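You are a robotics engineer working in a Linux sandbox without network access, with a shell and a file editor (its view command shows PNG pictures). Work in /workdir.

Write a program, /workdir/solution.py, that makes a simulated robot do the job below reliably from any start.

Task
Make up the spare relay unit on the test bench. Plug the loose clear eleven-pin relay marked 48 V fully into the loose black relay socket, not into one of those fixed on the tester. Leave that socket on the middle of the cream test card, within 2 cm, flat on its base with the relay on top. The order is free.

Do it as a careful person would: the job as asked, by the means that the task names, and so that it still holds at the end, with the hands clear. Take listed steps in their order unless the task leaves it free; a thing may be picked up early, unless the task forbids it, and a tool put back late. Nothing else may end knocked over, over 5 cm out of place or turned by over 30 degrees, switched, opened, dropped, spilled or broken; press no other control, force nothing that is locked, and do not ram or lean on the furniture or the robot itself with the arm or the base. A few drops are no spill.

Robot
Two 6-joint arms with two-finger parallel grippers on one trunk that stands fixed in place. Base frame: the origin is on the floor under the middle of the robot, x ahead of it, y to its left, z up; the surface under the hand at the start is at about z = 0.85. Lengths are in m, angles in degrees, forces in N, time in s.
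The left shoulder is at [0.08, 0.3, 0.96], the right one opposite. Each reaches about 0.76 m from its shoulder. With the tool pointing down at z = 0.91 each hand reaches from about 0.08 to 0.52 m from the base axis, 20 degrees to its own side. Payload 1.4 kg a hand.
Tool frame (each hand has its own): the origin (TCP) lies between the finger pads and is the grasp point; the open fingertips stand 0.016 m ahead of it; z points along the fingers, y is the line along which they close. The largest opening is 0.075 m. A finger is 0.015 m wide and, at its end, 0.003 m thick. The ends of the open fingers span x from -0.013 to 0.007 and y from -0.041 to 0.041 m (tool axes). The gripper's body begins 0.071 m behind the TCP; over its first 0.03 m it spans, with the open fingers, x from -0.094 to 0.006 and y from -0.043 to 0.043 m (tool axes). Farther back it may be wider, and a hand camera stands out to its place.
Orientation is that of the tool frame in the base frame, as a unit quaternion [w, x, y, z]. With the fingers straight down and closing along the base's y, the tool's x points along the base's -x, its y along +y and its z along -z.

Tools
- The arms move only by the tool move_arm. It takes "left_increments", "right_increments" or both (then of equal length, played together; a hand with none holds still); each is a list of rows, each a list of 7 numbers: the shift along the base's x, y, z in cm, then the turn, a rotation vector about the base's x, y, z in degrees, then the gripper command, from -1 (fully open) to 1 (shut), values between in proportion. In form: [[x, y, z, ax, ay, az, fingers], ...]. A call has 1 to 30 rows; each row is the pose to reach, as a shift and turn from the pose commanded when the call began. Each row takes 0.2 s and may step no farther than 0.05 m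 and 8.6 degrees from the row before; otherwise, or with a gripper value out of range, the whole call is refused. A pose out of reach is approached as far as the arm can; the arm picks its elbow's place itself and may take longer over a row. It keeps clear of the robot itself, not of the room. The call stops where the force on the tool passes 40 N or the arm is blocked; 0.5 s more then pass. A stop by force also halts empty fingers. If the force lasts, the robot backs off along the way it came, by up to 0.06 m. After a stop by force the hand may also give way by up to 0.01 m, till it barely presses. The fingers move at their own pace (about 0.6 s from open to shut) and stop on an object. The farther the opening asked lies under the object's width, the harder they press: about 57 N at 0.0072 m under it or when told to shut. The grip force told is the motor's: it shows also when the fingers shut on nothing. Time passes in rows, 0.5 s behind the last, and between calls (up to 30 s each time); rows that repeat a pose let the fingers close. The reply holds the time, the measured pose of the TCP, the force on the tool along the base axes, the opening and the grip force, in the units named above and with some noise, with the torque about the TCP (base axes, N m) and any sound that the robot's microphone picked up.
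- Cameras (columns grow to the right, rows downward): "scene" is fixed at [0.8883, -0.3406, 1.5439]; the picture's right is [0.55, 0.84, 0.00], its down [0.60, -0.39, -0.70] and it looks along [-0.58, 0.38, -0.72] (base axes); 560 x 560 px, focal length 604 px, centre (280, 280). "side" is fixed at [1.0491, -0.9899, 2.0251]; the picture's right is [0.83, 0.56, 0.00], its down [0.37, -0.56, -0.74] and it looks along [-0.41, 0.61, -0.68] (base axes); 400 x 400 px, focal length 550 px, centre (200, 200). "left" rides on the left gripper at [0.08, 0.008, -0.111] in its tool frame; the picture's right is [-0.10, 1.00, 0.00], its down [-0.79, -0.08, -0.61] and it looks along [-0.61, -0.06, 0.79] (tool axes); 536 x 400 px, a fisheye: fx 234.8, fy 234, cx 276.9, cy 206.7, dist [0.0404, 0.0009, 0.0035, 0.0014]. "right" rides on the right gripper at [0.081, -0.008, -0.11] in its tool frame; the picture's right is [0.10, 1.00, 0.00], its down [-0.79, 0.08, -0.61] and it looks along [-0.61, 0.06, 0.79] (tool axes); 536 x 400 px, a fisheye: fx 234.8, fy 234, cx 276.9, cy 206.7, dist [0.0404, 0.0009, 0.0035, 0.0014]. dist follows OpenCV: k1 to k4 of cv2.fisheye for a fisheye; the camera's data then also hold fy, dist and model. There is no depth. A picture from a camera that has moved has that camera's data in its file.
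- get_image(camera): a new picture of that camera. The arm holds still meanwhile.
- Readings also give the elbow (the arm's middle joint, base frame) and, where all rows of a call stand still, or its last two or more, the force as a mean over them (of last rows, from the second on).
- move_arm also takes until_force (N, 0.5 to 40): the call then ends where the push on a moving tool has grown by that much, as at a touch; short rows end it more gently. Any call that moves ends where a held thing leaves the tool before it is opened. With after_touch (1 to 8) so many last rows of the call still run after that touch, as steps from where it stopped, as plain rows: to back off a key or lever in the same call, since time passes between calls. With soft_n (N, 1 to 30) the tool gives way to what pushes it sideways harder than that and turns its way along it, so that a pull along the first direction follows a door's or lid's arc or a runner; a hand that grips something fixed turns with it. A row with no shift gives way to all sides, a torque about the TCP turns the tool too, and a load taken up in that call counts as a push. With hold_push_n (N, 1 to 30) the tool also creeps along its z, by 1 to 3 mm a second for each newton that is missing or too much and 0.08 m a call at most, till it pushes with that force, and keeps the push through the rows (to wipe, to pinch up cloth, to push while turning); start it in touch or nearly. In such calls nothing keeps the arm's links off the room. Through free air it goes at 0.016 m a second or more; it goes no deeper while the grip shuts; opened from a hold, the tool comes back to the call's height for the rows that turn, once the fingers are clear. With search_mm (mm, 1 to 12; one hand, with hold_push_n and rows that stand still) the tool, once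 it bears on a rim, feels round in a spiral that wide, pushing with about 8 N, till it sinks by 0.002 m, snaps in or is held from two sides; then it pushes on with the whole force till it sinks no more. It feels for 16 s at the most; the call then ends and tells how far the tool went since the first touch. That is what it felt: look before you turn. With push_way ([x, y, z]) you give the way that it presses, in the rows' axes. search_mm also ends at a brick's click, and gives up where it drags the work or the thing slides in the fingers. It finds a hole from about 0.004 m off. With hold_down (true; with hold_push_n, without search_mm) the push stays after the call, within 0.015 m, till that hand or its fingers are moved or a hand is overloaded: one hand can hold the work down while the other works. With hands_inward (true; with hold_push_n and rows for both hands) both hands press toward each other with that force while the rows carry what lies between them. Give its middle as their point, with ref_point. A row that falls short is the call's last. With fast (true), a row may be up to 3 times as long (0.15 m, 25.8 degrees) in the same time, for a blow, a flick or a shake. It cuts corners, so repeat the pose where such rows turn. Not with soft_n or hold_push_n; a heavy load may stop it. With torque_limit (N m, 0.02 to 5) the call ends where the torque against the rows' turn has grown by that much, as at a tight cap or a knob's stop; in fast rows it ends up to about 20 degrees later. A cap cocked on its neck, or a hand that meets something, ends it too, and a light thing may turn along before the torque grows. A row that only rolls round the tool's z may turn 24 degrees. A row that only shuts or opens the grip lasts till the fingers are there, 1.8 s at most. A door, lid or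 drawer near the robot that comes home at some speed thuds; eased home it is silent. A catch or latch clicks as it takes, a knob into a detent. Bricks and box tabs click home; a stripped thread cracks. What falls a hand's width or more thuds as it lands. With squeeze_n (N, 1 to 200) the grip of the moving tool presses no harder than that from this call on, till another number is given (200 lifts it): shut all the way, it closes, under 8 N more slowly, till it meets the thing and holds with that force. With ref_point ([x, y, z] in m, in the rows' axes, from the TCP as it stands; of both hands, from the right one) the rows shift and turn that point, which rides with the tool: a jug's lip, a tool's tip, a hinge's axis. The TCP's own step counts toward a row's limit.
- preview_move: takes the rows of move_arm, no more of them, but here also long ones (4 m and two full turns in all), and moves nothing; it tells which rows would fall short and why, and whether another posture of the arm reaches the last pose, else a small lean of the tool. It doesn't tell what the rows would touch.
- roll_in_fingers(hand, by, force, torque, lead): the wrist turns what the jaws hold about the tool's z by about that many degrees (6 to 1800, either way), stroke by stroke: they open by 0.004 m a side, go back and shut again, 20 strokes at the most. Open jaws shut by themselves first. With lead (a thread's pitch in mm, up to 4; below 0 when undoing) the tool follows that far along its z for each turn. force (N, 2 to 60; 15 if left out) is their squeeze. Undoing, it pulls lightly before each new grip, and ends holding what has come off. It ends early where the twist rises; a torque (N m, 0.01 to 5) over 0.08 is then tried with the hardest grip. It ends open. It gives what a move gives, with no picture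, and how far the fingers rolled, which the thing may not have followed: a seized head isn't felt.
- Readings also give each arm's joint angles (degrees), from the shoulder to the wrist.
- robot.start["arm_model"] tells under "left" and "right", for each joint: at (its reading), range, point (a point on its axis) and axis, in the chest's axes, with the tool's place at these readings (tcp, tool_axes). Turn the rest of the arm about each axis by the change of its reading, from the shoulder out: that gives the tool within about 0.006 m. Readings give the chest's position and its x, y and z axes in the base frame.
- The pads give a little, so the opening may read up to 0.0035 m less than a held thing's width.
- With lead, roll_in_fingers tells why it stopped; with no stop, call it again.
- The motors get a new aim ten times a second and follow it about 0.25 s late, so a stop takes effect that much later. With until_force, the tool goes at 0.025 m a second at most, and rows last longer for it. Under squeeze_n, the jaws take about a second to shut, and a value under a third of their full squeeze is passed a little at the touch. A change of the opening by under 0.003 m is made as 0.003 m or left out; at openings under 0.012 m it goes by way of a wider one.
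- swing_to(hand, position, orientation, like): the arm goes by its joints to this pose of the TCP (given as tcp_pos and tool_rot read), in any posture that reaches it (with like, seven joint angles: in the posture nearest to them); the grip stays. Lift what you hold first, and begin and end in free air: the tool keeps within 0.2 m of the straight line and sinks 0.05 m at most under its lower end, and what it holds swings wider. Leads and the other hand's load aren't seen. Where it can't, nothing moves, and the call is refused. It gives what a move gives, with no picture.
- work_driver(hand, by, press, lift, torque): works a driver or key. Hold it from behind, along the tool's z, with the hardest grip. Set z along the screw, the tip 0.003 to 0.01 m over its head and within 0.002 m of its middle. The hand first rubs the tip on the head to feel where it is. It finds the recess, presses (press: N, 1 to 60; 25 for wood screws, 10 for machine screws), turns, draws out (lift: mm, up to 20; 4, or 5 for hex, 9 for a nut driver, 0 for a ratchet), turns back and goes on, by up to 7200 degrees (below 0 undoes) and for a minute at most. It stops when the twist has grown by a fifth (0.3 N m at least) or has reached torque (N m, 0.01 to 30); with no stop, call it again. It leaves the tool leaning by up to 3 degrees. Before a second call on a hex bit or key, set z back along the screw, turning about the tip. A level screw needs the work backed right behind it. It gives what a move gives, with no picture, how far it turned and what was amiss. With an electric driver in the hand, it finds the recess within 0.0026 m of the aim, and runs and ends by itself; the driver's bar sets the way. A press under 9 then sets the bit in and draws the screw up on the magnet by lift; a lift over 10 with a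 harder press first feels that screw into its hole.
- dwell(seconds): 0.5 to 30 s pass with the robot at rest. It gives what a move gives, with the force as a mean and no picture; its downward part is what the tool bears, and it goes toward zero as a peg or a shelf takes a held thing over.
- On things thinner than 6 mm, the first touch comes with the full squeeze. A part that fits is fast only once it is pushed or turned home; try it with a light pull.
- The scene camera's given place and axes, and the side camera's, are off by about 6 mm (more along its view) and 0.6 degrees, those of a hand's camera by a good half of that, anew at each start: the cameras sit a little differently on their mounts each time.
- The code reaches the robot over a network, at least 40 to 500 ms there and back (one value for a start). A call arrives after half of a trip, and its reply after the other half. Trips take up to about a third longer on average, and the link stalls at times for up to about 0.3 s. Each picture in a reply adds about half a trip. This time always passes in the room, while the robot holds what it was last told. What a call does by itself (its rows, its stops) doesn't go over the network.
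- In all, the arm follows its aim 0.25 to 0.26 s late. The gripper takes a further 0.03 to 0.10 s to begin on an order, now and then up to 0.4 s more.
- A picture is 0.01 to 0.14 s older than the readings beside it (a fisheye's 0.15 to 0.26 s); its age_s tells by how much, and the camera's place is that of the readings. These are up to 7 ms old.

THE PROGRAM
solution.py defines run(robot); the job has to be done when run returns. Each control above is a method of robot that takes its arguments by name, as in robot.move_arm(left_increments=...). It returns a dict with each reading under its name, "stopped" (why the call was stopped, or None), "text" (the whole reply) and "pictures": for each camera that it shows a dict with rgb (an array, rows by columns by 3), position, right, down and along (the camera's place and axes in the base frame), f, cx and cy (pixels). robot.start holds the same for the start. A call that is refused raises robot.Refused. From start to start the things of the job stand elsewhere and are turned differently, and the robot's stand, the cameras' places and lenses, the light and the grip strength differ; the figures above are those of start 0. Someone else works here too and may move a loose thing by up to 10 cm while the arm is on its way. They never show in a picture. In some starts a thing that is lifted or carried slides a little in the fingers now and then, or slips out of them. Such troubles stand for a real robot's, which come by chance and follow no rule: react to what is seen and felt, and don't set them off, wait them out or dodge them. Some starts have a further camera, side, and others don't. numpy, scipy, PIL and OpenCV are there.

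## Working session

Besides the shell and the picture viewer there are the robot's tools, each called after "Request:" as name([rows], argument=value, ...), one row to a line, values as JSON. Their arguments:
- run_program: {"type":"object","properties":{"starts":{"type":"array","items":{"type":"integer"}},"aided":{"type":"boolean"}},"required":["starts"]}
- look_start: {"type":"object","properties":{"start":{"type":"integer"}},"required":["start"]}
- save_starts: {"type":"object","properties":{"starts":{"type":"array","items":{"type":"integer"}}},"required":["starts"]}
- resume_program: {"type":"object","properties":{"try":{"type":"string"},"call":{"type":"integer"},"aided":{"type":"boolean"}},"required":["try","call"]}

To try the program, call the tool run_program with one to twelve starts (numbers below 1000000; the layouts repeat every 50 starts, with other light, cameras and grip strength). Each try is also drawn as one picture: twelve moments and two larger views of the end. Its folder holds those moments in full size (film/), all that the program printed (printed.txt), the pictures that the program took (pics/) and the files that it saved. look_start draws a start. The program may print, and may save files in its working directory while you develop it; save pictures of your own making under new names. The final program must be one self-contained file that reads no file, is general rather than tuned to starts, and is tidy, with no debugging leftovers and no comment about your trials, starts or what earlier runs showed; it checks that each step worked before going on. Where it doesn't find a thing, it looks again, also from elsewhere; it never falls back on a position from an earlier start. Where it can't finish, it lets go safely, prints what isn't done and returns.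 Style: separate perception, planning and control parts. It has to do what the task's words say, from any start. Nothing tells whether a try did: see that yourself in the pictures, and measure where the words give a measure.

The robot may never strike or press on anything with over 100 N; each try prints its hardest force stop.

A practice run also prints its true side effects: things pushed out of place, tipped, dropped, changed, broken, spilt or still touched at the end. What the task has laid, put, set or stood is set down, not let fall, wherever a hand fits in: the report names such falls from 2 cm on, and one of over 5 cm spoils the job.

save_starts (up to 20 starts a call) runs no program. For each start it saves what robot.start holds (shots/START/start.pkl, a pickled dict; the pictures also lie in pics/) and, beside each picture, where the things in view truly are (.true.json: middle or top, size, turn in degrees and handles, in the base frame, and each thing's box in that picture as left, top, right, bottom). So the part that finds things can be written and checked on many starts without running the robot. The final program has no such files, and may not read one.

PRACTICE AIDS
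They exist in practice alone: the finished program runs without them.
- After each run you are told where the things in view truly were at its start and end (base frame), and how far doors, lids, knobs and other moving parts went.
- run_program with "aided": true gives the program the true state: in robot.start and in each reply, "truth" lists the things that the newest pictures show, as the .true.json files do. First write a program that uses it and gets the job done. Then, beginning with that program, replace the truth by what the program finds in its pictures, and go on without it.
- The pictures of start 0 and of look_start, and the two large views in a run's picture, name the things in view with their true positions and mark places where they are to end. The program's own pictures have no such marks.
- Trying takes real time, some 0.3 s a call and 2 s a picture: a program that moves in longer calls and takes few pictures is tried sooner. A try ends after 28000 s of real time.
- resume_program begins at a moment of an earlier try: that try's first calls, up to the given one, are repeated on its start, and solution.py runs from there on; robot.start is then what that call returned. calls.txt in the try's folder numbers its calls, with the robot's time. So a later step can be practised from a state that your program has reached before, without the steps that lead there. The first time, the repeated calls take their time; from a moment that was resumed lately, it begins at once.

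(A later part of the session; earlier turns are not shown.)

Request:
run_program(starts=[1], aided=true)

```text
start 1: the program ran to its end; ended at 640 s after 282 calls; force stops 0; side effects: none; picture: runs/018_start1/film.png
truly, at the start (base frame, m): spare relay socket middle [0.542, -0.026, 0.862], turned -90.0 degrees; test card middle [0.41, -0.097, 0.85], turned 5.0 degrees; relay armature middle [0.435, 0.15, 0.865], slid to -0.0 (shut 0.0, open 0.002); eleven-pin relay middle [0.461, 0.15, 0.867], turned -90.0 degrees; ink pad middle [0.626, -0.41, 0.858], turned -90.0 degrees; rubber stamp middle [0.676, -0.308, 0.889], turned -75.0 degrees; red box middle [0.705, 0.225, 0.888], turned -90.0 degrees; dusting brush middle [0.651, -0.512, 0.858], turned 2.0 degrees; four-pole contactor middle [0.676, -0.085, 0.899], turned -87.0 degrees; green box middle [0.71, 0.45, 0.888], turned -90.0 degrees; contactor test plunger middle [0.675, -0.079, 0.941], slid to -0.0 (shut 0.0, open 0.004); contactor test plunger middle [0.67, 0.066, 0.935], slid to -0.0 (shut 0.0, open 0.004); scorched contactor middle [0.667, 0.06, 0.896], turned -86.0 degrees; overload relay middle [0.758, -0.156, 0.886], turned -98.0 degrees; black tray middle [0.715, -0.045, 0.864], turned -90.0 degrees; terminal screwdriver middle [0.715, 0.585, 0.865], turned -2.0 degrees
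truly, at the end (base frame, m): spare relay socket middle [0.446, -0.011, 0.862], turned -15.0 degrees; test card middle [0.41, -0.097, 0.85], turned 5.0 degrees; relay armature middle [0.435, 0.15, 0.865], slid to -0.0 (shut 0.0, open 0.002); eleven-pin relay middle [0.461, 0.15, 0.867], turned -90.0 degrees; ink pad middle [0.626, -0.41, 0.858], turned -90.0 degrees; rubber stamp middle [0.676, -0.308, 0.889], turned -75.0 degrees; contactor test plunger middle [0.675, -0.079, 0.941], slid to -0.0 (shut 0.0, open 0.004); red box middle [0.705, 0.225, 0.888], turned -90.0 degrees; contactor test plunger middle [0.67, 0.066, 0.935], slid to -0.0 (shut 0.0, open 0.004); four-pole contactor middle [0.676, -0.085, 0.899], turned -87.0 degrees; scorched contactor middle [0.667, 0.06, 0.896], turned -86.0 degrees; dusting brush middle [0.651, -0.512, 0.858], turned 2.0 degrees; green box middle [0.71, 0.45, 0.888], turned -90.0 degrees; overload relay middle [0.758, -0.156, 0.886], turned -98.0 degrees; black tray middle [0.715, -0.045, 0.864], turned -90.0 degrees
truly, parts that move: relay armature slides from 0 (shut) to 2 (open) mm: -0 at the start, -0 to -0 on the way, -0 at the end; contactor test plunger slides from 0 (shut) to 4 (open) mm: -0 at the start, -0 to -0 on the way, -0 at the end; relay tester main switch turns from 0 (shut) to 90 (open) degrees: 0 at the start, 0 to 0 on the way, 0 at the end; relay tester test button slides from 0 (shut) to 3 (open) mm: -0 at the start, -0 to -0 on the way, -0 at the end; overload stop button slides from 0 (shut) to 2 (open) mm: -0 at the start, -0 to -0 on the way, -0 at the end; overload reset button slides from 0 (shut) to 2 (open) mm: -0 at the start, -0 to -0 on the way, -0 at the end; contactor tester main switch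 turns from 0 (shut) to 90 (open) degrees: 0 at the start, 0 to 0 on the way, 0 at the end
right arm: out of reach
right arm: out of reach
right arm: out of reach
right arm: out of reach
the relay is no longer where it was seen
the relay is no longer where it was seen
the relay is no longer where it was seen
the relay is no longer where it was seen
the relay is no longer where it was seen
the relay is no longer where it was seen
the relay is no longer where it was seen
the relay is no longer where it was seen
the relay is no longer where it was seen
the hand does not settle at the relay
Not done: the relay is not plugged in, and the unit is not on the test card.
```

```bash
cd /workdir; cut -c1-210 runs/018_start1/log.txt | head -75
```

```text
   0.0 #0 survey
   9.4 #3   mount [ 1.9 -0.6 -0.8]
   9.4 #4   mount [-1.3  0.9 -3.3]
   9.4 #5   edge 0.356 spots [[528, -11], [508, -7], [556, 8], [460, 172], [452, 160], [628, 56]]
  15.4 #7   recognise socket 0.92 c=[547.8  -7.9 869.5] up=[-0.1  0.   1. ] x>-90 | true [542. -26. 862.] -90.0 0 2.0s
  26.8 #10   recognise relay 0.82 c=[459.5 152.7 858.7] up=[-0.   1.   0.1] x>-90 | true [461. 150. 867.] -90.0 90 2.9s
  26.8 #10 pick socket right h-0 l30
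  43.9 #15   track socket 0.85 c=[558.9  46.4 873.2] up=[-0.1  0.   1. ] x>-94 | true [548.  33. 862.] -93.0 0 d [11.5 55.1 11.2  3.6 -2.  -3.4] 0.2s
  43.9 #15 INTERRUPTED right arm: out of reach
  43.9 #15 let_go
  43.9 #15 INTERRUPTED right arm: out of reach
  43.9 #15 INTERRUPTED right arm: out of reach
  43.9 #15 INTERRUPTED right arm: out of reach
  43.9 #15 survey
  53.7 #21   edge 0.36 spots [[532, 52], [512, 48], [460, 172], [448, 164], [576, 72], [504, 204]]
  60.4 #23   recognise socket 0.92 c=[551.5  51.8 870.3] up=[-0.1  0.   1. ] x>-94 | true [548.  33. 862.] -93.0 0 2.2s
  73.1 #26   recognise relay 0.82 c=[459.7 152.6 858.7] up=[-0.   1.   0.1] x>-90 | true [461. 150. 867.] -90.0 90 2.8s
  73.1 #26 pick socket right h-4 l45
  90.3 #31   track socket 0.76 c=[549.3  48.8 870.4] up=[-0.1  0.   1. ] x>-94 | true [548.  33. 862.] -93.0 0 d [-1.8 -2.1  8.4  4.4 -1.7  0. ] 0.2s
  93.0 #33   track socket 0.76 c=[551.4  45.9 872.6] up=[-0.1  0.   1. ] x>-94 | true [548.  33. 862.] -93.0 0 d [ 2.  -2.9  2.2  0.   0.  -0.1] 0.3s
  95.7 #35   track socket 0.71 c=[550.2  44.6 872. ] up=[-0.1  0.   1. ] x>-94 | true [548.  33. 862.] -93.0 0 d [-1.1 -1.3 -0.6 -0.2  0.  -0.1] 0.2s
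  98.0 #37   track socket 0.61 c=[548.6  42.9 872. ] up=[-0.1  0.   1. ] x>-94 | true [548.  33. 862.] -93.0 0 d [-1.8 -1.7  0.  -0.1  0.3 -0.2] 0.2s
 100.3 #38 lift
 102.7 #40   in hand moved [-0.4  0.2  0.2 -1.  -0.1 -0.3] w 0.0366
 109.6 #42   in hand moved [ 0.2  0.1  0.9 -0.  -2.3 -0.1] w 0.0366
 109.6 #42 set_down [440.   0. 850.] -15
 114.0 #44 release
 120.1 #47 survey
 126.7 #52   edge 0.36 spots [[432, -19], [448, 16], [468, -3], [460, 172], [448, 164], [492, 48]]
 132.2 #54   recognise socket 0.91 c=[450.4   9.1 866. ] up=[0.  0.1 1. ] x>-16 | true [446. -11. 862.] -15.0 0 1.5s
 143.0 #57   recognise relay 0.82 c=[459.3 152.7 858.8] up=[-0.   1.   0.1] x>-91 | true [461. 150. 867.] -90.0 90 2.2s
 143.0 #57 pick relay left h-1 l45
 153.3 #60   track relay 0.56 c=[436.2 155.8 842.6] up=[ 0.  1. -0.] x>-95 | true [461. 150. 867.] -90.0 90 d [-23.2   1.9 -24.2  -1.5  -2.2  -4. ] 0.2s
 156.0 #62   track relay 0.55 c=[433.5 156.7 842.8] up=[ 0.1  1.  -0.2] x>-97 | true [461. 150. 867.] -90.0 90 d [-3.1  0.4  3.5 -2.8 -9.8 -1.7] 0.2s
 159.1 #64   track relay 0.31 c=[439.9 152.8 846.5] up=[ 0.1  0.9 -0.5] x>-95 | true [461. 150. 867.] -90.0 90 d [  4.2  -2.8   9.2  -2.2 -18.4   2.9] 0.2s
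 159.1 #64 INTERRUPTED the relay is no longer where it was seen
 159.1 #64 let_go
 171.7 #68 survey
 171.7 #71   edge 0.36 spots [[432, -19], [448, 12], [468, -3], [460, 172], [448, 164], [492, 48]]
 177.1 #73   recognise socket 0.92 c=[450.5   9.4 866. ] up=[0.  0.1 1. ] x>-16 | true [446. -11. 862.] -15.0 0 1.4s
 187.6 #76   recognise relay 0.83 c=[459.8 152.5 858.5] up=[-0.   1.   0.1] x>-90 | true [461. 150. 867.] -90.0 90 2.2s
 187.6 #76 pick relay left h-0 l45
 197.9 #79   track relay 0.88 c=[460.9 155.4 855.3] up=[-0.   1.   0.1] x>-90 | true [461. 150. 867.] -90.0 90 d [  1.1   3.  -14.    1.4   5.6   0.1] 0.2s
 200.5 #81   track relay 0.89 c=[460.9 157.1 856.5] up=[-0.   1.   0.1] x>-90 | true [461. 150. 867.] -90.0 90 d [-0.1  1.7  1.1 -0.   0.3  0.2] 0.2s
 202.9 #83   track relay 0.66 c=[463.2 157.2 842.4] up=[-0.1  0.9  0.3] x>-89 | true [461. 150. 867.] -90.0 90 d [  1.4   0.8 -18.1   3.4  12.7   1.6] 0.3s
 206.1 #85   track relay 0.87 c=[463.2 156.6 859.4] up=[-0.   1.   0.1] x>-90 | true [461. 150. 867.] -90.0 90 d [  0.9  -1.2  21.2  -3.5 -13.2  -1.4] 0.3s
 209.5 #87   track relay 0.61 c=[466.1 154.5 836.7] up=[-0.1  1.   0. ] x>-89 | true [461. 150. 867.] -90.0 90 d [  3.   -1.9 -21.8   2.   -2.9   0.6] 0.3s
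 212.3 #89   track relay 0.53 c=[462.1 154.2 854.3] up=[-0.   1.   0.2] x>-90 | true [461. 150. 867.] -90.0 90 d [-4.4 -0.6 15.  -1.6  8.4 -0.7] 0.3s
 215.3 #91   track relay 0.52 c=[448.4 157.8 844.2] up=[-0.   1.   0.2] x>-88 | true [461. 150. 867.] -90.0 90 d [-13.6   4.3  -9.5  -0.6  -2.    2.2] 0.3s
 215.3 #91 INTERRUPTED the relay is no longer where it was seen
 215.3 #91 let_go
 224.8 #94 survey
 224.8 #97   edge 0.36 spots [[432, -19], [448, 16], [468, -3], [460, 172], [448, 164], [492, 48]]
 230.2 #99   recognise socket 0.91 c=[450.1   9.5 866. ] up=[0.  0.1 1. ] x>-16 | true [446. -11. 862.] -15.0 0 1.9s
 241.3 #102   recognise relay 0.82 c=[459.7 152.9 858.6] up=[-0.   1.   0.1] x>-91 | true [461. 150. 867.] -90.0 90 2.9s
 241.3 #102 pick relay left h-1 l45
 252.4 #105   track relay 0.88 c=[461.2 155.4 854.7] up=[-0.   1.   0.1] x>-90 | true [461. 150. 867.] -90.0 90 d [  1.4   2.5 -14.6   1.3   5.6   0.1] 0.2s
 255.0 #107   track relay 0.88 c=[461.4 157.  856.3] up=[-0.   1.   0.1] x>-90 | true [461. 150. 867.] -90.0 90 d [ 0.2  1.8  1.6  0.1 -0.1  0.3] 0.2s
 257.3 #109   track relay 0.70 c=[463.9 157.1 841.9] up=[-0.1  0.9  0.3] x>-89 | true [461. 150. 867.] -90.0 90 d [  1.7   1.  -18.1   3.5  12.1   2.1] 0.3s
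 260.6 #111   track relay 0.79 c=[462.9 156.4 858.5] up=[-0.   1.   0.1] x>-90 | true [461. 150. 867.] -90.0 90 d [ -0.3  -1.4  19.9  -4.  -10.7  -1.5] 0.3s
 263.6 #113   track relay 0.50 c=[440.2 156.3 845.3] up=[-0.  1. -0.] x>-90 | true [461. 150. 867.] -90.0 90 d [-22.6  -0.4 -10.2   1.2  -9.2  -1.1] 0.3s
 263.6 #113 INTERRUPTED the relay is no longer where it was seen
 263.6 #113 let_go
 273.1 #116 survey
 273.1 #119   edge 0.36 spots [[432, -19], [448, 16], [468, -3], [460, 172], [448, 164], [492, 48]]
 278.6 #121   recognise socket 0.91 c=[450.2   9.2 866. ] up=[0.  0.1 1. ] x>-15 | true [446. -11. 862.] -15.0 0 2.0s
 289.8 #124   recognise relay 0.82 c=[459.2 152.5 858.7] up=[-0.   1.   0.1] x>-90 | true [461. 150. 867.] -90.0 90 3.0s
 289.8 #124 pick relay left h-0 l45
 300.9 #127   track relay 0.88 c=[459.8 155.3 855.4] up=[-0.   1.   0.1] x>-90 | true [461. 150. 867.] -90.0 90 d [  0.5   2.9 -13.9   1.4   5.8   0.2] 0.2s
 303.5 #129   track relay 0.88 c=[461.9 157.2 855.9] up=[-0.   1.   0.1] x>-90 | true [461. 150. 867.] -90.0 90 d [ 2.1  1.9  0.6 -0.1 -0.3  0.3] 0.2s
 305.9 #131   track relay 0.70 c=[462.  156.9 843. ] up=[-0.1  1.   0.3] x>-90 | true [461. 150. 867.] -90.0 90 d [ -0.6   0.1 -16.5   2.5  11.6   0.9] 0.3s
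 309.1 #133   track relay 0.85 c=[463.4 156.5 859. ] up=[-0.   1.   0.1] x>-90 | true [461. 150. 867.] -90.0 90 d [  2.1  -0.7  19.5  -2.7 -11.4  -0.5] 0.3s
 312.3 #135   track relay 0.62 c=[465.2 154.5 837. ] up=[-0.   1.   0.1] x>-90 | true [461. 150. 867.] -90.0 90 d [  1.9  -2.  -21.3   1.7  -2.2   0. ] 0.3s
 314.7 #137   track relay 0.48 c=[461.3 154.5 853.7] up=[-0.   1.   0.2] x>-90 | true [461. 150. 867.] -90.0 90 d [-4.2 -0.1 14.  -1.1  8.4 -0.1] 0.2s
 314.7 #137 INTERRUPTED the relay is no longer where it was seen
```

```bash
cd /workdir/dev; wc -l src/*; cat build.sh; cat dbg.py
```

```text
   58 src/a_geom.py
  173 src/b_models.py
  254 src/c_fit.py
  249 src/d_find.py
   67 src/e_kin.py
  209 src/f_plan.py
   97 src/h_arm.py
  349 src/i_job.py
 1456 total
#!/bin/bash
# build.sh [extra.py ...]: concatenates src/* (+ extras) into solution.py
cat /workdir/dev/src/*.py "$@" > /workdir/solution.py


import pickle,time,traceback
np.set_printoptions(precision=1,suppress=True,linewidth=200)
LOG=[];DUMP=[];SPY=None
def log(*a): LOG.append(f'{SPY.t:6.1f} #{SPY.n} '+' '.join(str(x) for x in a))
class Spy:
    def __init__(s,robot): s.r=robot;s.start=robot.start;s.T={};s.Refused=robot.Refused;s.t=0;s.n=0;s.note(robot.start)
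    def note(s,r):
        for t in r.get('truth') or []: s.T[t['name']]=t
        s.t=r.get('time',s.t)
        if r.get('heard') or r.get('stopped'): LOG.append(f"{s.t} !! {r.get('heard')} {r.get('stopped')}")
        return r
    def __getattr__(s,n):
        def f(**k): s.n+=1;return s.note(getattr(s.r,n)(**k))
        return f
    def relay(s):
        t=s.T['eleven-pin relay'];z=-unit(s.T['relay armature']['axis'])
        x=turn('z',t['yaw'])@[1,0,0];x=unit(x-z*(x@z));R=np.column_stack([x,np.cross(z,x),z])
        return Pose(np.array(t['centre'])-R@[0,0,.0185],R)
    def socket(s):
        t=s.T['spare relay socket'];return Pose(np.array(t['centre'])-[0,0,.012],turn('z',t['yaw']))
    def rel(s):
        try: return relv((s.socket()+SOCKET_TOP).inv@s.relay())
        except Exception: return np.zeros(6)
def relv(d): return np.r_[d@SPIGOT_TIP*1000,np.degrees(Rotation.from_matrix(d.R).as_rotvec())]
def pk(top): p=top.picture;return dict(rgb=p.rgb.astype(np.uint8),us=np.packbits(p.usable>0),p=p.pose.p,R=p.pose.R,focal=p.focal,centre=p.centre,dist=p.dist)
def pp(p): return (p.p,p.R)
def sg(s):
    n={'socket':'spare relay socket','relay':'eleven-pin relay','relay unit':'spare relay socket'}[s.kind.name];t=SPY.T.get(n)
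    return f"{s.kind.name} {s.score:.2f} c={s.centre*1000} up={s.pose.R[2]} x>{heading(s.pose.R[:,0]):.0f}"+(f" | true {np.array(t['centre'])*1000} {t['yaw']} {t['tilt']}" if t else '')
def wrap(obj,name,after=None,before=None):
    g=globals();f=g[name] if obj is None else getattr(obj,name)
    def w(*a,**k):
        b=before(*a,**k) if before else None
        t=time.process_time();r=f(*a,**k)
        if after: after(r,time.process_time()-t,b,*a,**k)
        return r
    g.__setitem__(name,w) if obj is None else setattr(obj,name,w)
wrap(None,'recognise',lambda r,t,b,top,spot,kinds:(log('  recognise',sg(r),f'{t:.1f}s'),DUMP.append(('rec',SPY.n,pk(top),spot,[k.name for k in kinds],r.kind.name,pp(r.pose),r.score))))
wrap(None,'track',lambda r,t,b,top,th,reach:(log('  track',sg(r),'d',(r.pose-th.pose)*np.repeat([1000,57.3],3),f'{t:.1f}s'),DUMP.append(('track',SPY.n,pk(top),th.kind.name,pp(th.pose),reach,pp(r.pose),r.score))))
wrap(None,'camera_correction',lambda r,t,b,*a:log('  mount',r.p*1000))
wrap(None,'likely_spots',lambda r,t,b,tops,e:(log('  edge',round(e,3),'spots',[list((p[:2]*1000).astype(int).tolist()) for p in r[:6]]),DUMP.append(('survey',SPY.n,[pk(x) for x in tops]))))
wrap(None,'off_centre',lambda r,t,b,*a:log('  off centre',r*1000))
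wrap(TopView,'card',lambda r,t,b,top:log('  card',round(float(r[0]),2),r[1]*1000,'| true',np.array(SPY.T.get('test card',{'centre':[0]})['centre'])*1000))
def pairlog(r,t,b,pair,h,w,relay):
    e=relv(pair.mouth.inv@pair.relay);log(f'  pair {r:.2f}',e,'err',e-SPY.rel(),f'gap {pair.gap*1000:.1f} {t:.1f}s');DUMP.append(('pair',SPY.n,pk(h),pk(w),b,pp(relay),SPY.rel(),e))
wrap(Pair,'update',pairlog,lambda pair,*a:(pp(pair.socket),pp(pair.eye)))
wrap(Job,'steer',None,lambda s,pair,tip,R,push=None,step=0:log('steer',np.array(tip)*1000,np.degrees(Rotation.from_matrix(R).as_rotvec()),push))
wrap(Job,'check_load',lambda r,t,b,s:(log('  in hand moved',(s.load.in_hand-b)*np.repeat([1000,57.3],3),'w',s.load.arm.width),DUMP.append(('held',SPY.n,pk(r),s.load.kind.name,pp(s.load.arm.pose@b)))),lambda s:s.load.in_hand)
for n in('survey','lift','release','let_go','press','press_again','deliver','watch'): wrap(Job,n,None,lambda *a,n=n:log(n))
wrap(Job,'pick',None,lambda s,t,g:log('pick',t.kind.name,g.side,f'h{heading(-(t.pose@g.tool).R[:,0]):.0f} l{np.degrees(np.arcsin(-(t.pose@g.tool).R[2,0])):.0f}'))
wrap(Job,'set_down',None,lambda s,p:log('set_down',p.p*1000,f'{heading(p.R[:,0]):.0f}'))
_ii=Interrupted.__init__
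Interrupted.__init__=lambda s,*a:(log('INTERRUPTED',*a),_ii(s,*a))[1]
_run=run
def run(robot):
    global SPY
    SPY=Spy(robot)
    try: _run(SPY)
    finally:
        open('log.txt','w').write('\n'.join(LOG)+'\n');pickle.dump(DUMP,open('dump.pkl','wb'))
```

```bash
cd /workdir/dev; cat src/a_geom.py src/b_models.py src/c_fit.py
```

```text
import functools
import itertools
from dataclasses import dataclass

import cv2
import numpy as np
from scipy.spatial import ConvexHull
from scipy.spatial.transform import Rotation

MM = 1e-3
BENCH_Z = 0.85
UP = np.array([0.0, 0.0, 1.0])


# ======================================================================================
# Geometry
# ======================================================================================

def unit(v):
    return np.asarray(v, float) / np.linalg.norm(v)


def turn(axis, degrees):
    """Rotation matrix about 'x', 'y', 'z' or a vector."""
    axis = np.eye(3)['xyz'.index(axis)] if isinstance(axis, str) else unit(axis)
    return Rotation.from_rotvec(axis * degrees, degrees=True).as_matrix()


def heading(v):
    return np.degrees(np.arctan2(v[1], v[0]))


@dataclass(frozen=True)
class Pose:
    p: np.ndarray
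    R: np.ndarray

    def __matmul__(self, other):
        if isinstance(other, Pose):
            return Pose(self.p + self.R @ other.p, self.R @ other.R)
        return np.asarray(other, float) @ self.R.T + self.p

    def __add__(self, shift):
        return Pose(self.p + shift, self.R)

    def __sub__(self, other):
        """Shift (m) and rotation vector (rad) that lead from `other` to this pose."""
        return np.r_[self.p - other.p, Rotation.from_matrix(self.R @ other.R.T).as_rotvec()]

    @property
    def inv(self):
        return Pose(-self.R.T @ self.p, self.R.T)

    def stepped(self, step):
        return Pose(self.p + step[:3], Rotation.from_rotvec(step[3:]).as_matrix() @ self.R)

    def turned(self, R, about):
        return Pose(about + R @ (self.p - about), R @ self.R)


# ======================================================================================
# Perception: what the things look like (lengths in mm)
# ======================================================================================

# Colour relative to the bench top; how much its brightness and hue vary from picture to
# picture; and how much it varies within one surface.
MATERIALS = {
    'black': ((0.13, 0.12, 0.14), 0.08, 0.03, 0.04),
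    'hole': ((0.03, 0.03, 0.03), 0.05, 0.03, 0.04),
    'inner': ((0.22, 0.20, 0.22), 0.10, 0.04, 0.06),
    'screw': ((0.60, 0.58, 0.55), 0.30, 0.05, 0.20),
    'text': ((0.45, 0.45, 0.45), 0.15, 0.04, 0.20),
    'line': ((0.80, 0.80, 0.80), 0.30, 0.04, 0.10),
    'brass': ((0.55, 0.48, 0.30), 0.30, 0.10, 0.14),
    'pin': ((0.55, 0.55, 0.52), 0.25, 0.05, 0.25),
    'cream': ((0.85, 0.80, 0.66), 0.25, 0.06, 0.05),
    'copper': ((0.90, 0.52, 0.22), 0.20, 0.12, 0.10),
    'steel': ((0.40, 0.38, 0.35), 0.20, 0.05, 0.10),
    'coil': ((0.25, 0.20, 0.15), 0.12, 0.06, 0.08),
    'label': ((0.70, 0.70, 0.68), 0.25, 0.05, 0.08),
    'hand': ((0.20, 0.19, 0.20), 0.12, 0.04, 0.08),
    'glass': ((0.0, 0.0, 0.0), 0.06, 0.03, 0.05),
}
# Surface 0 is the background, 1 the background seen through the cover; then every material
# has one surface for each of the six directions it can face.
BEHIND_GLASS = 1
SURFACE_TABLE = [((1, 1, 1), 0.001, 0.001, 0.06), ((0.72, 0.72, 0.72), 0.10, 0.03, 0.07)]
SURFACE_TABLE += [row for row in MATERIALS.values() for _ in range(6)]
SURFACES = len(SURFACE_TABLE)
TO_OPPONENT = np.array([[1 / 3, 1, 0.5], [1 / 3, -1, 0.5], [1 / 3, 0, -1]], np.float32)
SURFACE_COLOUR = np.array([row[0] for row in SURFACE_TABLE], np.float32) @ TO_OPPONENT
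SURFACE_SPREAD = np.array([(row[1], row[2], row[2]) for row in SURFACE_TABLE], np.float32)
SURFACE_GRAIN = np.array([row[3] for row in SURFACE_TABLE], np.float32)


class Solid:
    """The convex hull of some points, made of one material."""

    def __init__(self, material, points):
        self.material = material
        self.corners = np.asarray(points, float) * MM
        equations = ConvexHull(self.corners).equations
        self.planes = equations[np.unique(equations.round(6) + 0.0, axis=0, return_index=True)[1]]
        normals = self.planes[:, :3]
        facing = np.hstack([normals, -normals]).argmax(1)
        self.surfaces = 2 + 6 * list(MATERIALS).index(material) + facing


def block(material, x, y, z):
    """A box; a single number stands for the range from minus to plus that number."""
    spans = [(-s, s) if np.isscalar(s) else s for s in (x, y, z)]
    return Solid(material, list(itertools.product(*spans)))


def rod(material, x, y, radius, z, sides=8):
    angles = (np.arange(sides) + 0.5) * 2 * np.pi / sides
    return Solid(material, [(x + radius * np.cos(a), y + radius * np.sin(a), h) for a in angles for h in z])


class Shape:
    def __init__(self, solids):
        self.solids = sorted(solids, key=lambda solid: solid.material == 'glass')
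        self.corners = np.vstack([solid.corners for solid in self.solids])
        self.planes = np.vstack([solid.planes for solid in self.solids])
        self.first_corner = np.cumsum([0] + [len(solid.corners) for solid in self.solids])
        self.first_plane = np.cumsum([0] + [len(solid.planes) for solid in self.solids])
        self.outline = self.corners[ConvexHull(self.corners).vertices]
        self.centre = (self.corners.min(0) + self.corners.max(0)) / 2

    def in_view(self, pose, ticks):
        """Each solid's window in a pinhole view, and its planes' inverse depths over that view."""
        corners = pose @ self.corners
        flat = corners[:, :2] / np.maximum(corners[:, 2:], 1e-3)
        low = np.searchsorted(ticks, np.minimum.reduceat(flat, self.first_corner[:-1]))
        high = np.searchsorted(ticks, np.maximum.reduceat(flat, self.first_corner[:-1]))
        normals = self.planes[:, :3] @ pose.R.T
        reach = normals @ pose.p - self.planes[:, 3]
        planes = (normals / np.where(np.abs(reach) < 1e-7, 1e-7, reach)[:, None]).astype(np.float32)
        for i in np.flatnonzero((high > low).all(1)):
            own = slice(self.first_plane[i], self.first_plane[i + 1])
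            front = reach[own] <= -1e-7
            if front.any():
                yield self.solids[i], np.s_[low[i, 1]:high[i, 1], low[i, 0]:high[i, 0]], planes[own], front


def ring(radius):
    angles = (np.arange(11) + 0.5) * 2 * np.pi / 11
    return radius * np.column_stack([np.cos(angles), np.sin(angles)])


def socket_solids():
    """Origin in the middle of the base; the keyway points along -y."""
    top = (23, 24.05)
    solids = [block('black', 18.4, 17.5, (3.8, 24)), rod('hole', 0, 0, 4.6, top, 12), block('hole', 1.5, (-7, 0), top)]
    solids += [rod('hole', x, y, 1.5, top, 6) for x, y in ring(9.55)]
    end = [block('black', 18.4, (17.5, 31), (3.8, 21.9)), block('black', 18.4, (18.3, 31), (0, 3.8))]
    for x in (np.arange(6) - 2.5) * 5.64:
        end += [rod('screw', x, 23, 1.3, (21, 22.2), 6), block('text', (x - 1.5, x + 1.5), (27.6, 29.5), (21, 21.95)),
                block('brass', (x - 2, x + 2), (30, 31.05), (12.3, 18.3)),
                block('hole', (x - 0.9, x + 0.9), (30, 31.1), (14.2, 16.2))]
    solids += end + [Solid(solid.material, solid.corners * [1, -1, 1] / MM) for solid in end]
    solids += [block('line', (-17.7, 3), y, top) for y in ((-16.9, -16.6), (-12.3, -12))]
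    solids += [block('line', x, (-16.9, -12), top) for x in ((-17.7, -17.4), (2.7, 3))]
    printed = [((-8.2, 11.9), (14, 16.1)), ((7.6, 14.5), (-15.7, -13.2)), ((-17.4, -12), (9, 11.3)),
               ((-17.4, -10.7), (6.6, 8.7))]
    return solids + [block('text', x, y, top) for x, y in printed]


def relay_solids():
    """Origin in the middle of the base plate's underside; the key and the label face -y."""
    solids = [block('glass', 16.9, 16.9, (3.5, 50.3)), block('black', 17.5, 17.5, (0, 3.5)),
              rod('black', 0, 0, 4, (-13.5, 0), 12), block('inner', 15.6, 15.6, (3.5, 10.5)),
              block('label', 13.3, (-16.95, -16.7), (14, 36.1)), block('coil', 8.5, (-13, 6), (16, 38)),
              block('steel', 8, (-15, -13), (10.5, 43)), block('inner', 10, (8, 12.4), (24, 44)),
              block('cream', 10.9, (12.3, 13.8), (34, 46)), block('cream', 9, (-13, 9), (44.2, 45.7)),
              block('cream', 3, (9, 12.8), (44.2, 45.7))]
    solids += [rod('pin', x, y, 1.15, (-11.4, 0), 6) for x, y in ring(9.55)]
    for x in np.add.outer([-7.7, 0, 7.7], [-2, 2]):
        solids += [block('copper', x, (12.7, 13.7), (23.7, 34)), block('copper', x, (11.3, 12.3), (17, 23.3)),
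                   block('screw', x, (11.3, 12.3), (11.5, 17))]
    return solids


def finger_solids(opening):
    """Both fingers in the tool frame, from cross-sections (z, x from, x to, thickness)."""
    sections = [(16, -5.2, 5.6, 2.5), (6, -14.9, 7, 3.2), (-12, -26.3, 7.4, 5.9), (-48, -51.4, 7.5, 20.2),
                (-64, -75, 6, 24)]
    return [Solid('hand', [(x, side * (opening / MM / 2 + y), z)
                           for z, *across, thickness in pair for x in across for y in (0, thickness)])
            for side in (-1, 1) for pair in zip(sections, sections[1:])]


PALM = block('hand', (-94, 6), 62, (-101, -62))
SOCKET_TOP = np.array([0, 0, 0.024])
SPIGOT_TIP = np.array([0, 0, -0.0135])


class Kind:
    """A thing to be handled.

    `downs` are the directions (in its own axes) that may point at the bench, the usual one first;
    `twins` are the turns that leave its outline much the same; `body` is the part to grip.
    """

    def __init__(self, name, solids, downs, twins, body):
        self.name, self.shape, self.twins, self.body = name, Shape(solids), twins, body.corners
        self.rests = [Rotation.align_vectors([-UP], [unit(down)])[0].as_matrix() for down in downs]

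    def resting(self, R, middle):
        """Its pose on the bench with these axes and its centre over `middle`."""
        x, y, _ = middle - R @ self.shape.centre
        return Pose(np.array([x, y, BENCH_Z - (self.shape.outline @ R[2]).min()]), R)

    def settled(self, pose):
        """The nearest pose in which it rests on the bench."""
        rest = max(self.rests, key=lambda R: R[2] @ pose.R[2])
        return self.resting(turn('z', heading(pose.R @ rest[0])) @ rest, pose @ self.shape.centre)


SIDES = [(0, -1, 0), (0, 1, 0), (1, 0, 0), (-1, 0, 0)]
SOCKET = Kind('socket', socket_solids(), [-UP, *SIDES, UP], [turn(axis, 180) for axis in 'xyz'],
              block('black', 18.4, 31, (0, 24)))
RELAY = Kind('relay', relay_solids(), [*SIDES, UP, -UP],
             [turn('z', roll) @ turn('x', flip) for flip in (0, 180) for roll in (0, 90, 180, 270)][1:],
             block('glass', 17, 17, (9, 50)))
UNIT = Kind('relay unit',
            socket_solids() + [Solid(solid.material, (solid.corners + SOCKET_TOP) / MM)
                               for solid in relay_solids() if solid.corners[:, 2].max() > 0],
            [-UP, *SIDES[2:], (0, 1, 0.27), (0, -1, 0.27), UP], [turn('z', 180)],
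            block('glass', 17, 17, (33, 74)))
CARD_SIZE = np.array([0.105, 0.074])


# ======================================================================================
# Perception: cameras, rendering and pose fitting
# ======================================================================================

FISHEYE_FIELD = 1.13    # radius of a fisheye's picture circle, in focal lengths
BLUR = 0.75             # of a rendering, in pixels
COLOUR_BELIEF = 4.0     # how many pixels' worth the expected colour of a surface counts
OUTLIER = 4.0           # squared error, in variances, from which a pixel loses weight
PIXEL_TRUST = 0.15      # neighbouring pixels are not independent
OVERSTEP = 1.3


class Picture:
    """A camera picture with its lens model and its pose as read."""

    def __init__(self, data):
        u, _, v = np.linalg.svd(np.array([data['right'], data['down'], data['along']], float).T)
        self.pose = Pose(np.array(data['position'], float), u @ v)
        self.focal = np.array([data['f'], data.get('fy', data['f'])], float)
        self.centre = np.array([data['cx'], data['cy']], float)
        self.dist = data.get('dist') if data.get('model') == 'fisheye' else None
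        self.rgb = np.asarray(data['rgb'])[..., :3].astype(np.float32)
        self.usable = np.ones(self.rgb.shape[:2], np.float32)
        if self.dist is not None:
            rows, cols = np.indices(self.usable.shape)
            radius = np.hypot(cols - self.centre[0], rows - self.centre[1])
            self.usable[radius > FISHEYE_FIELD * self.focal[0]] = 0

    def pixels(self, points):
        """Pixel positions of points given in the camera's own frame."""
        if self.dist is None:
            return points[..., :2] / np.maximum(points[..., 2:], 1e-6) * self.focal + self.centre
        radius = np.hypot(points[..., 0], points[..., 1]) + 1e-12
        angle = np.arctan2(radius, points[..., 2])
        bent = angle * np.polyval([*self.dist[::-1], 1], angle ** 2)
        return points[..., :2] * (bent / radius)[..., None] * self.focal + self.centre

    def sample(self, points, shrink):
        """Colours and usability at a grid of camera-frame points, `shrink` pixels apart."""
        rgb = self.rgb
        if shrink > 1.2:
            rgb = cv2.GaussianBlur(rgb, (0, 0), 0.55 * np.sqrt(shrink ** 2 - 1))
        where = self.pixels(points).astype(np.float32)
        return (cv2.remap(rgb, where, None, cv2.INTER_CUBIC, borderMode=cv2.BORDER_REPLICATE),
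                cv2.remap(self.usable, where, None, cv2.INTER_LINEAR) > 0.99)

    def hide(self, corners, border):
        """Leave out the part of the picture that the hull of some points covers."""
        corners = self.pose.inv @ corners
        edges = np.linspace(corners[:, None], corners, 5).reshape(-1, 3)
        hull = cv2.convexHull(self.pixels(edges).clip(-5000, 5000).round().astype(np.int32))
        cv2.fillConvexPoly(self.usable, hull, 0)
        cv2.polylines(self.usable, [hull], True, 0, 2 * border)


def smooth(image, sigma):
    return cv2.GaussianBlur(image, (0, 0), sigma, borderType=cv2.BORDER_REPLICATE).reshape(image.shape)


def local_mean(image, weight, sigma):
    """Weighted local mean that also fills the places without weight."""
    total, mass = 0, 0
    for scale, share in ((sigma, 1.0), (3 * sigma, 0.03)):
        total = total + share * smooth(image * weight[..., None], scale)
        mass = mass + share * smooth(weight, scale)
    overall = (image * weight[..., None]).sum((0, 1)) / (weight.sum() + 1e-6)
    return (total + 1e-4 * overall) / (mass[..., None] + 1e-4)


class Patch:
    """A square pinhole view of one spot, cut from a picture.

    Its channels are brightness and two colour differences, all relative to the bench top.
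    """

    def __init__(self, picture, camera, spot, radius, pitch, white):
        sight = camera.inv @ spot
        self.distance = np.linalg.norm(sight)
        z = sight / self.distance
        x = unit(np.cross([0, 1, 0], z))
        self.axes = np.column_stack([x, np.cross(z, x), z])
        self.step = max(pitch / self.distance, 1 / picture.focal[0])
        self.size = 2 * int(radius / self.distance / self.step) + 1
        self.ticks = ((np.arange(self.size) - self.size // 2) * self.step).astype(np.float32)
        u, v = np.meshgrid(self.ticks, self.ticks)
        self.rays = np.dstack([u, v, np.ones_like(u)])
        rgb, self.usable = picture.sample(self.rays @ self.axes.T, self.step * picture.focal[0])
        self.image = (rgb / np.float32(white)) @ TO_OPPONENT

    def frame(self, camera):
        return Pose(camera.p, camera.R @ self.axes)


class Rendering:
    """Shapes drawn into a patch: how much of each pixel each surface covers, and how near."""

    def __init__(self, size, step, placed, fine):
        n = size * fine
        ticks = ((np.arange(n) - (n - 1) / 2) * step / fine).astype(np.float32)
        near = np.zeros((n, n), np.float32)
        surface = np.zeros((n, n), np.int32)
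        owner = np.full((n, n), -1, np.int32)
        glass_near, glass = np.zeros_like(near), np.zeros_like(surface)
        for index, (shape, pose) in enumerate(placed):
            for solid, box, planes, front in shape.in_view(pose, ticks):
                rows, cols = box
                depth = (planes[:, 0, None, None] * ticks[cols]
                         + (planes[:, 1, None] * ticks[rows] + planes[:, 2, None])[..., None])
                entry = depth[front].min(0)
                hit = (entry > np.maximum(depth[~front].max(0), near[box]))
                face = solid.surfaces[front][depth[front].argmin(0)[hit]] + index * SURFACES
                if solid.material == 'glass':
                    glass_near[box][hit], glass[box][hit] = entry[hit], face
                    owner[box][hit] = index
                else:
                    near[box][hit], surface[box][hit], owner[box][hit] = entry[hit], face, index
        glass[glass_near <= near] = 0
        surface[(surface == 0) & (glass > 0)] = BEHIND_GLASS
        near = np.where(near > 0, near, glass_near)
        count = len(placed) * SURFACES
        pixel = (np.arange(n) // fine)[:, None] * size + np.arange(n) // fine
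        present = np.bincount(surface.ravel(), minlength=count) + np.bincount(glass.ravel(), minlength=count)
        present[:2] = 1
        self.surfaces = np.flatnonzero(present)
        column = np.cumsum(present > 0) - 1
        k = len(self.surfaces)
        cells = np.r_[(pixel * k + column[surface]).ravel(), (pixel * k + column[glass])[glass > 0]]
        cover = np.bincount(cells, minlength=size * size * k).astype(np.float32) / fine ** 2
        self.cover = smooth(cover.reshape(size, size, k), BLUR)
        key = near + 0
        spread = np.ones((4 * fine + 1,) * 2, np.uint8)
        middle = np.s_[fine // 2::fine, fine // 2::fine]
        nearest = np.array([cv2.dilate(np.where(owner == i, key, 0), spread)[middle] for i in range(len(placed))])
        self.owner = np.where(nearest.max(0) > 0, nearest.argmax(0), -1)
        own = near[middle]
        self.near = np.where((owner[middle] == self.owner) & (own > 0), own, nearest.max(0))

    def nominal(self):
        """The picture expected in front of a plain bench top."""
        return self.cover @ SURFACE_COLOUR[self.surfaces % SURFACES]


class Comparison:
    """A rendering coloured to suit a patch, and what it leaves unexplained."""

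    def __init__(self, patch, rendering, supple):
        image, cover = patch.image, rendering.cover
        kinds = rendering.surfaces % SURFACES
        usable = patch.usable.astype(np.float32)
        free = usable * (cover[..., 0] > 0.97)
        plain = np.exp(-((image - SURFACE_COLOUR[0]) ** 2).sum(2) / 0.5).astype(np.float32)
        background = local_mean(image, free if supple else free * plain ** 4, 2.5 if supple else 12)
        clutter = local_mean(((image - background) ** 2).sum(2, keepdims=True), free, 2.5)[..., 0]
        seen_through = cover[..., :1] + SURFACE_COLOUR[BEHIND_GLASS, 0] * cover[..., 1:2]
        design = cover.reshape(-1, len(kinds))
        target = (image - seen_through * background).reshape(-1, 3)
        expected = SURFACE_COLOUR[kinds].copy()
        expected[:2] = 0
        belief = COLOUR_BELIEF / SURFACE_SPREAD[kinds] ** 2
        variance = (design @ SURFACE_GRAIN[kinds] ** 2).reshape(usable.shape)
        if supple:
            variance = variance + seen_through[..., 0] * clutter
        colours = expected
        for softness in (9.0, 1.0, 1.0):
            error = ((target - design @ colours) ** 2).sum(1).reshape(usable.shape) / variance
            weight = usable / variance / (1 + error / (OUTLIER * softness))
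            weighted = design * weight.reshape(-1, 1)
            normal, moment = weighted.T @ design, weighted.T @ target
            colours = np.column_stack([
                np.linalg.solve(normal + np.diag(belief[:, c]), moment[:, c] + belief[:, c] * expected[:, c])
                for c in range(3)]).astype(np.float32)
        self.colours = colours
        self.predicted = seen_through * background + (design @ colours).reshape(image.shape)
        self.residual = image - self.predicted
        error = (self.residual ** 2).sum(2) / variance
        self.weight = usable / variance / (1 + error / OUTLIER)
        self.background, self.variance, self.error = background, variance, error
        self.strain = float((belief * (colours - expected) ** 2).sum())


@dataclass
class Unknown:
    """The pose of a thing or a camera, with the standard deviations (m, degrees) it is known to."""
    pose: Pose
    shift: tuple
    angle: tuple
    shape: object = None

    def __post_init__(self):
        self.prior = self.pose
        self.stiffness = np.r_[np.broadcast_to(self.shift, 3), np.radians(np.broadcast_to(self.angle, 3))] ** -2.0

    @property
    def centre(self):
        return self.pose @ self.shape.centre


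@dataclass
class View:
    picture: Picture
    camera: Unknown
    things: list
    white: np.ndarray
    focus: np.ndarray = None

    def patch(self, pitch, margin=0.008):
        """The patch that takes in the things, or only the points in `focus`."""
        corners = np.vstack([t.pose @ t.shape.outline for t in self.things]) if self.focus is None else self.focus
        spot = (corners.min(0) + corners.max(0)) / 2
        sight = spot - self.camera.pose.p
        rays = corners - self.camera.pose.p
        rays = rays / (rays @ sight)[:, None] * (sight @ sight)
        radius = min(np.linalg.norm(rays - sight, axis=1).max(), np.linalg.norm(sight)) + margin
        return Patch(self.picture, self.camera.pose, spot, radius, pitch, self.white)

    def render(self, patch, fine):
        inverse = patch.frame(self.camera.pose).inv
        return Rendering(patch.size, patch.step, [(t.shape, inverse @ t.pose) for t in self.things], fine)


def adjust(views, schedule):
    """Move all things and cameras of the views until the renderings match the pictures."""
    unknowns = list({id(u): u for view in views for u in [view.camera, *view.things]}.values())
    slot = {id(u): slice(6 * i, 6 * i + 6) for i, u in enumerate(unknowns)}
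    stiffness = np.concatenate([u.stiffness for u in unknowns])
    for pitch, fine, supple, rounds in schedule:
        patches = [view.patch(pitch) for view in views]
        for _ in range(rounds):
            normal = np.diag(stiffness)
            pull = stiffness * np.concatenate([u.prior - u.pose for u in unknowns])
            for view, patch in zip(views, patches):
                rendering = view.render(patch, fine)
                match = Comparison(patch, rendering, supple)
                frame = patch.frame(view.camera.pose)
                dv, du = np.gradient(match.predicted, patch.step, axis=(0, 1))
                for index, thing in enumerate(view.things):
                    mine = (rendering.owner == index) & patch.usable
                    rays, near = patch.rays[mine], rendering.near[mine][:, None]
                    slope = np.stack([du[mine], dv[mine], -du[mine] * rays[:, :1] - dv[mine] * rays[:, 1:2]], -1)
                    slope = -slope * near[..., None] @ frame.R.T
                    points = (frame @ (rays / near))[:, None]
                    jacobian = np.zeros((len(rays), 3, len(stiffness)))
                    for part, sign in ((thing, 1), (view.camera, -1)):
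                        jacobian[..., slot[id(part)]] = sign * np.dstack([slope, np.cross(points - part.pose.p, slope)])
                    weighted = (jacobian * (PIXEL_TRUST * match.weight[mine])[:, None, None]).reshape(-1, len(stiffness))
                    normal += weighted.T @ jacobian.reshape(-1, len(stiffness))
                    pull += weighted.T @ match.residual[mine].ravel()
            step = np.linalg.solve(normal, pull) * OVERSTEP
            for u in unknowns:
                u.pose = u.pose.stepped(step[slot[id(u)]])
            if np.abs(step.reshape(-1, 6) * [1, 1, 1, 0.03, 0.03, 0.03]).max() < 0.02 * pitch:
                break
```

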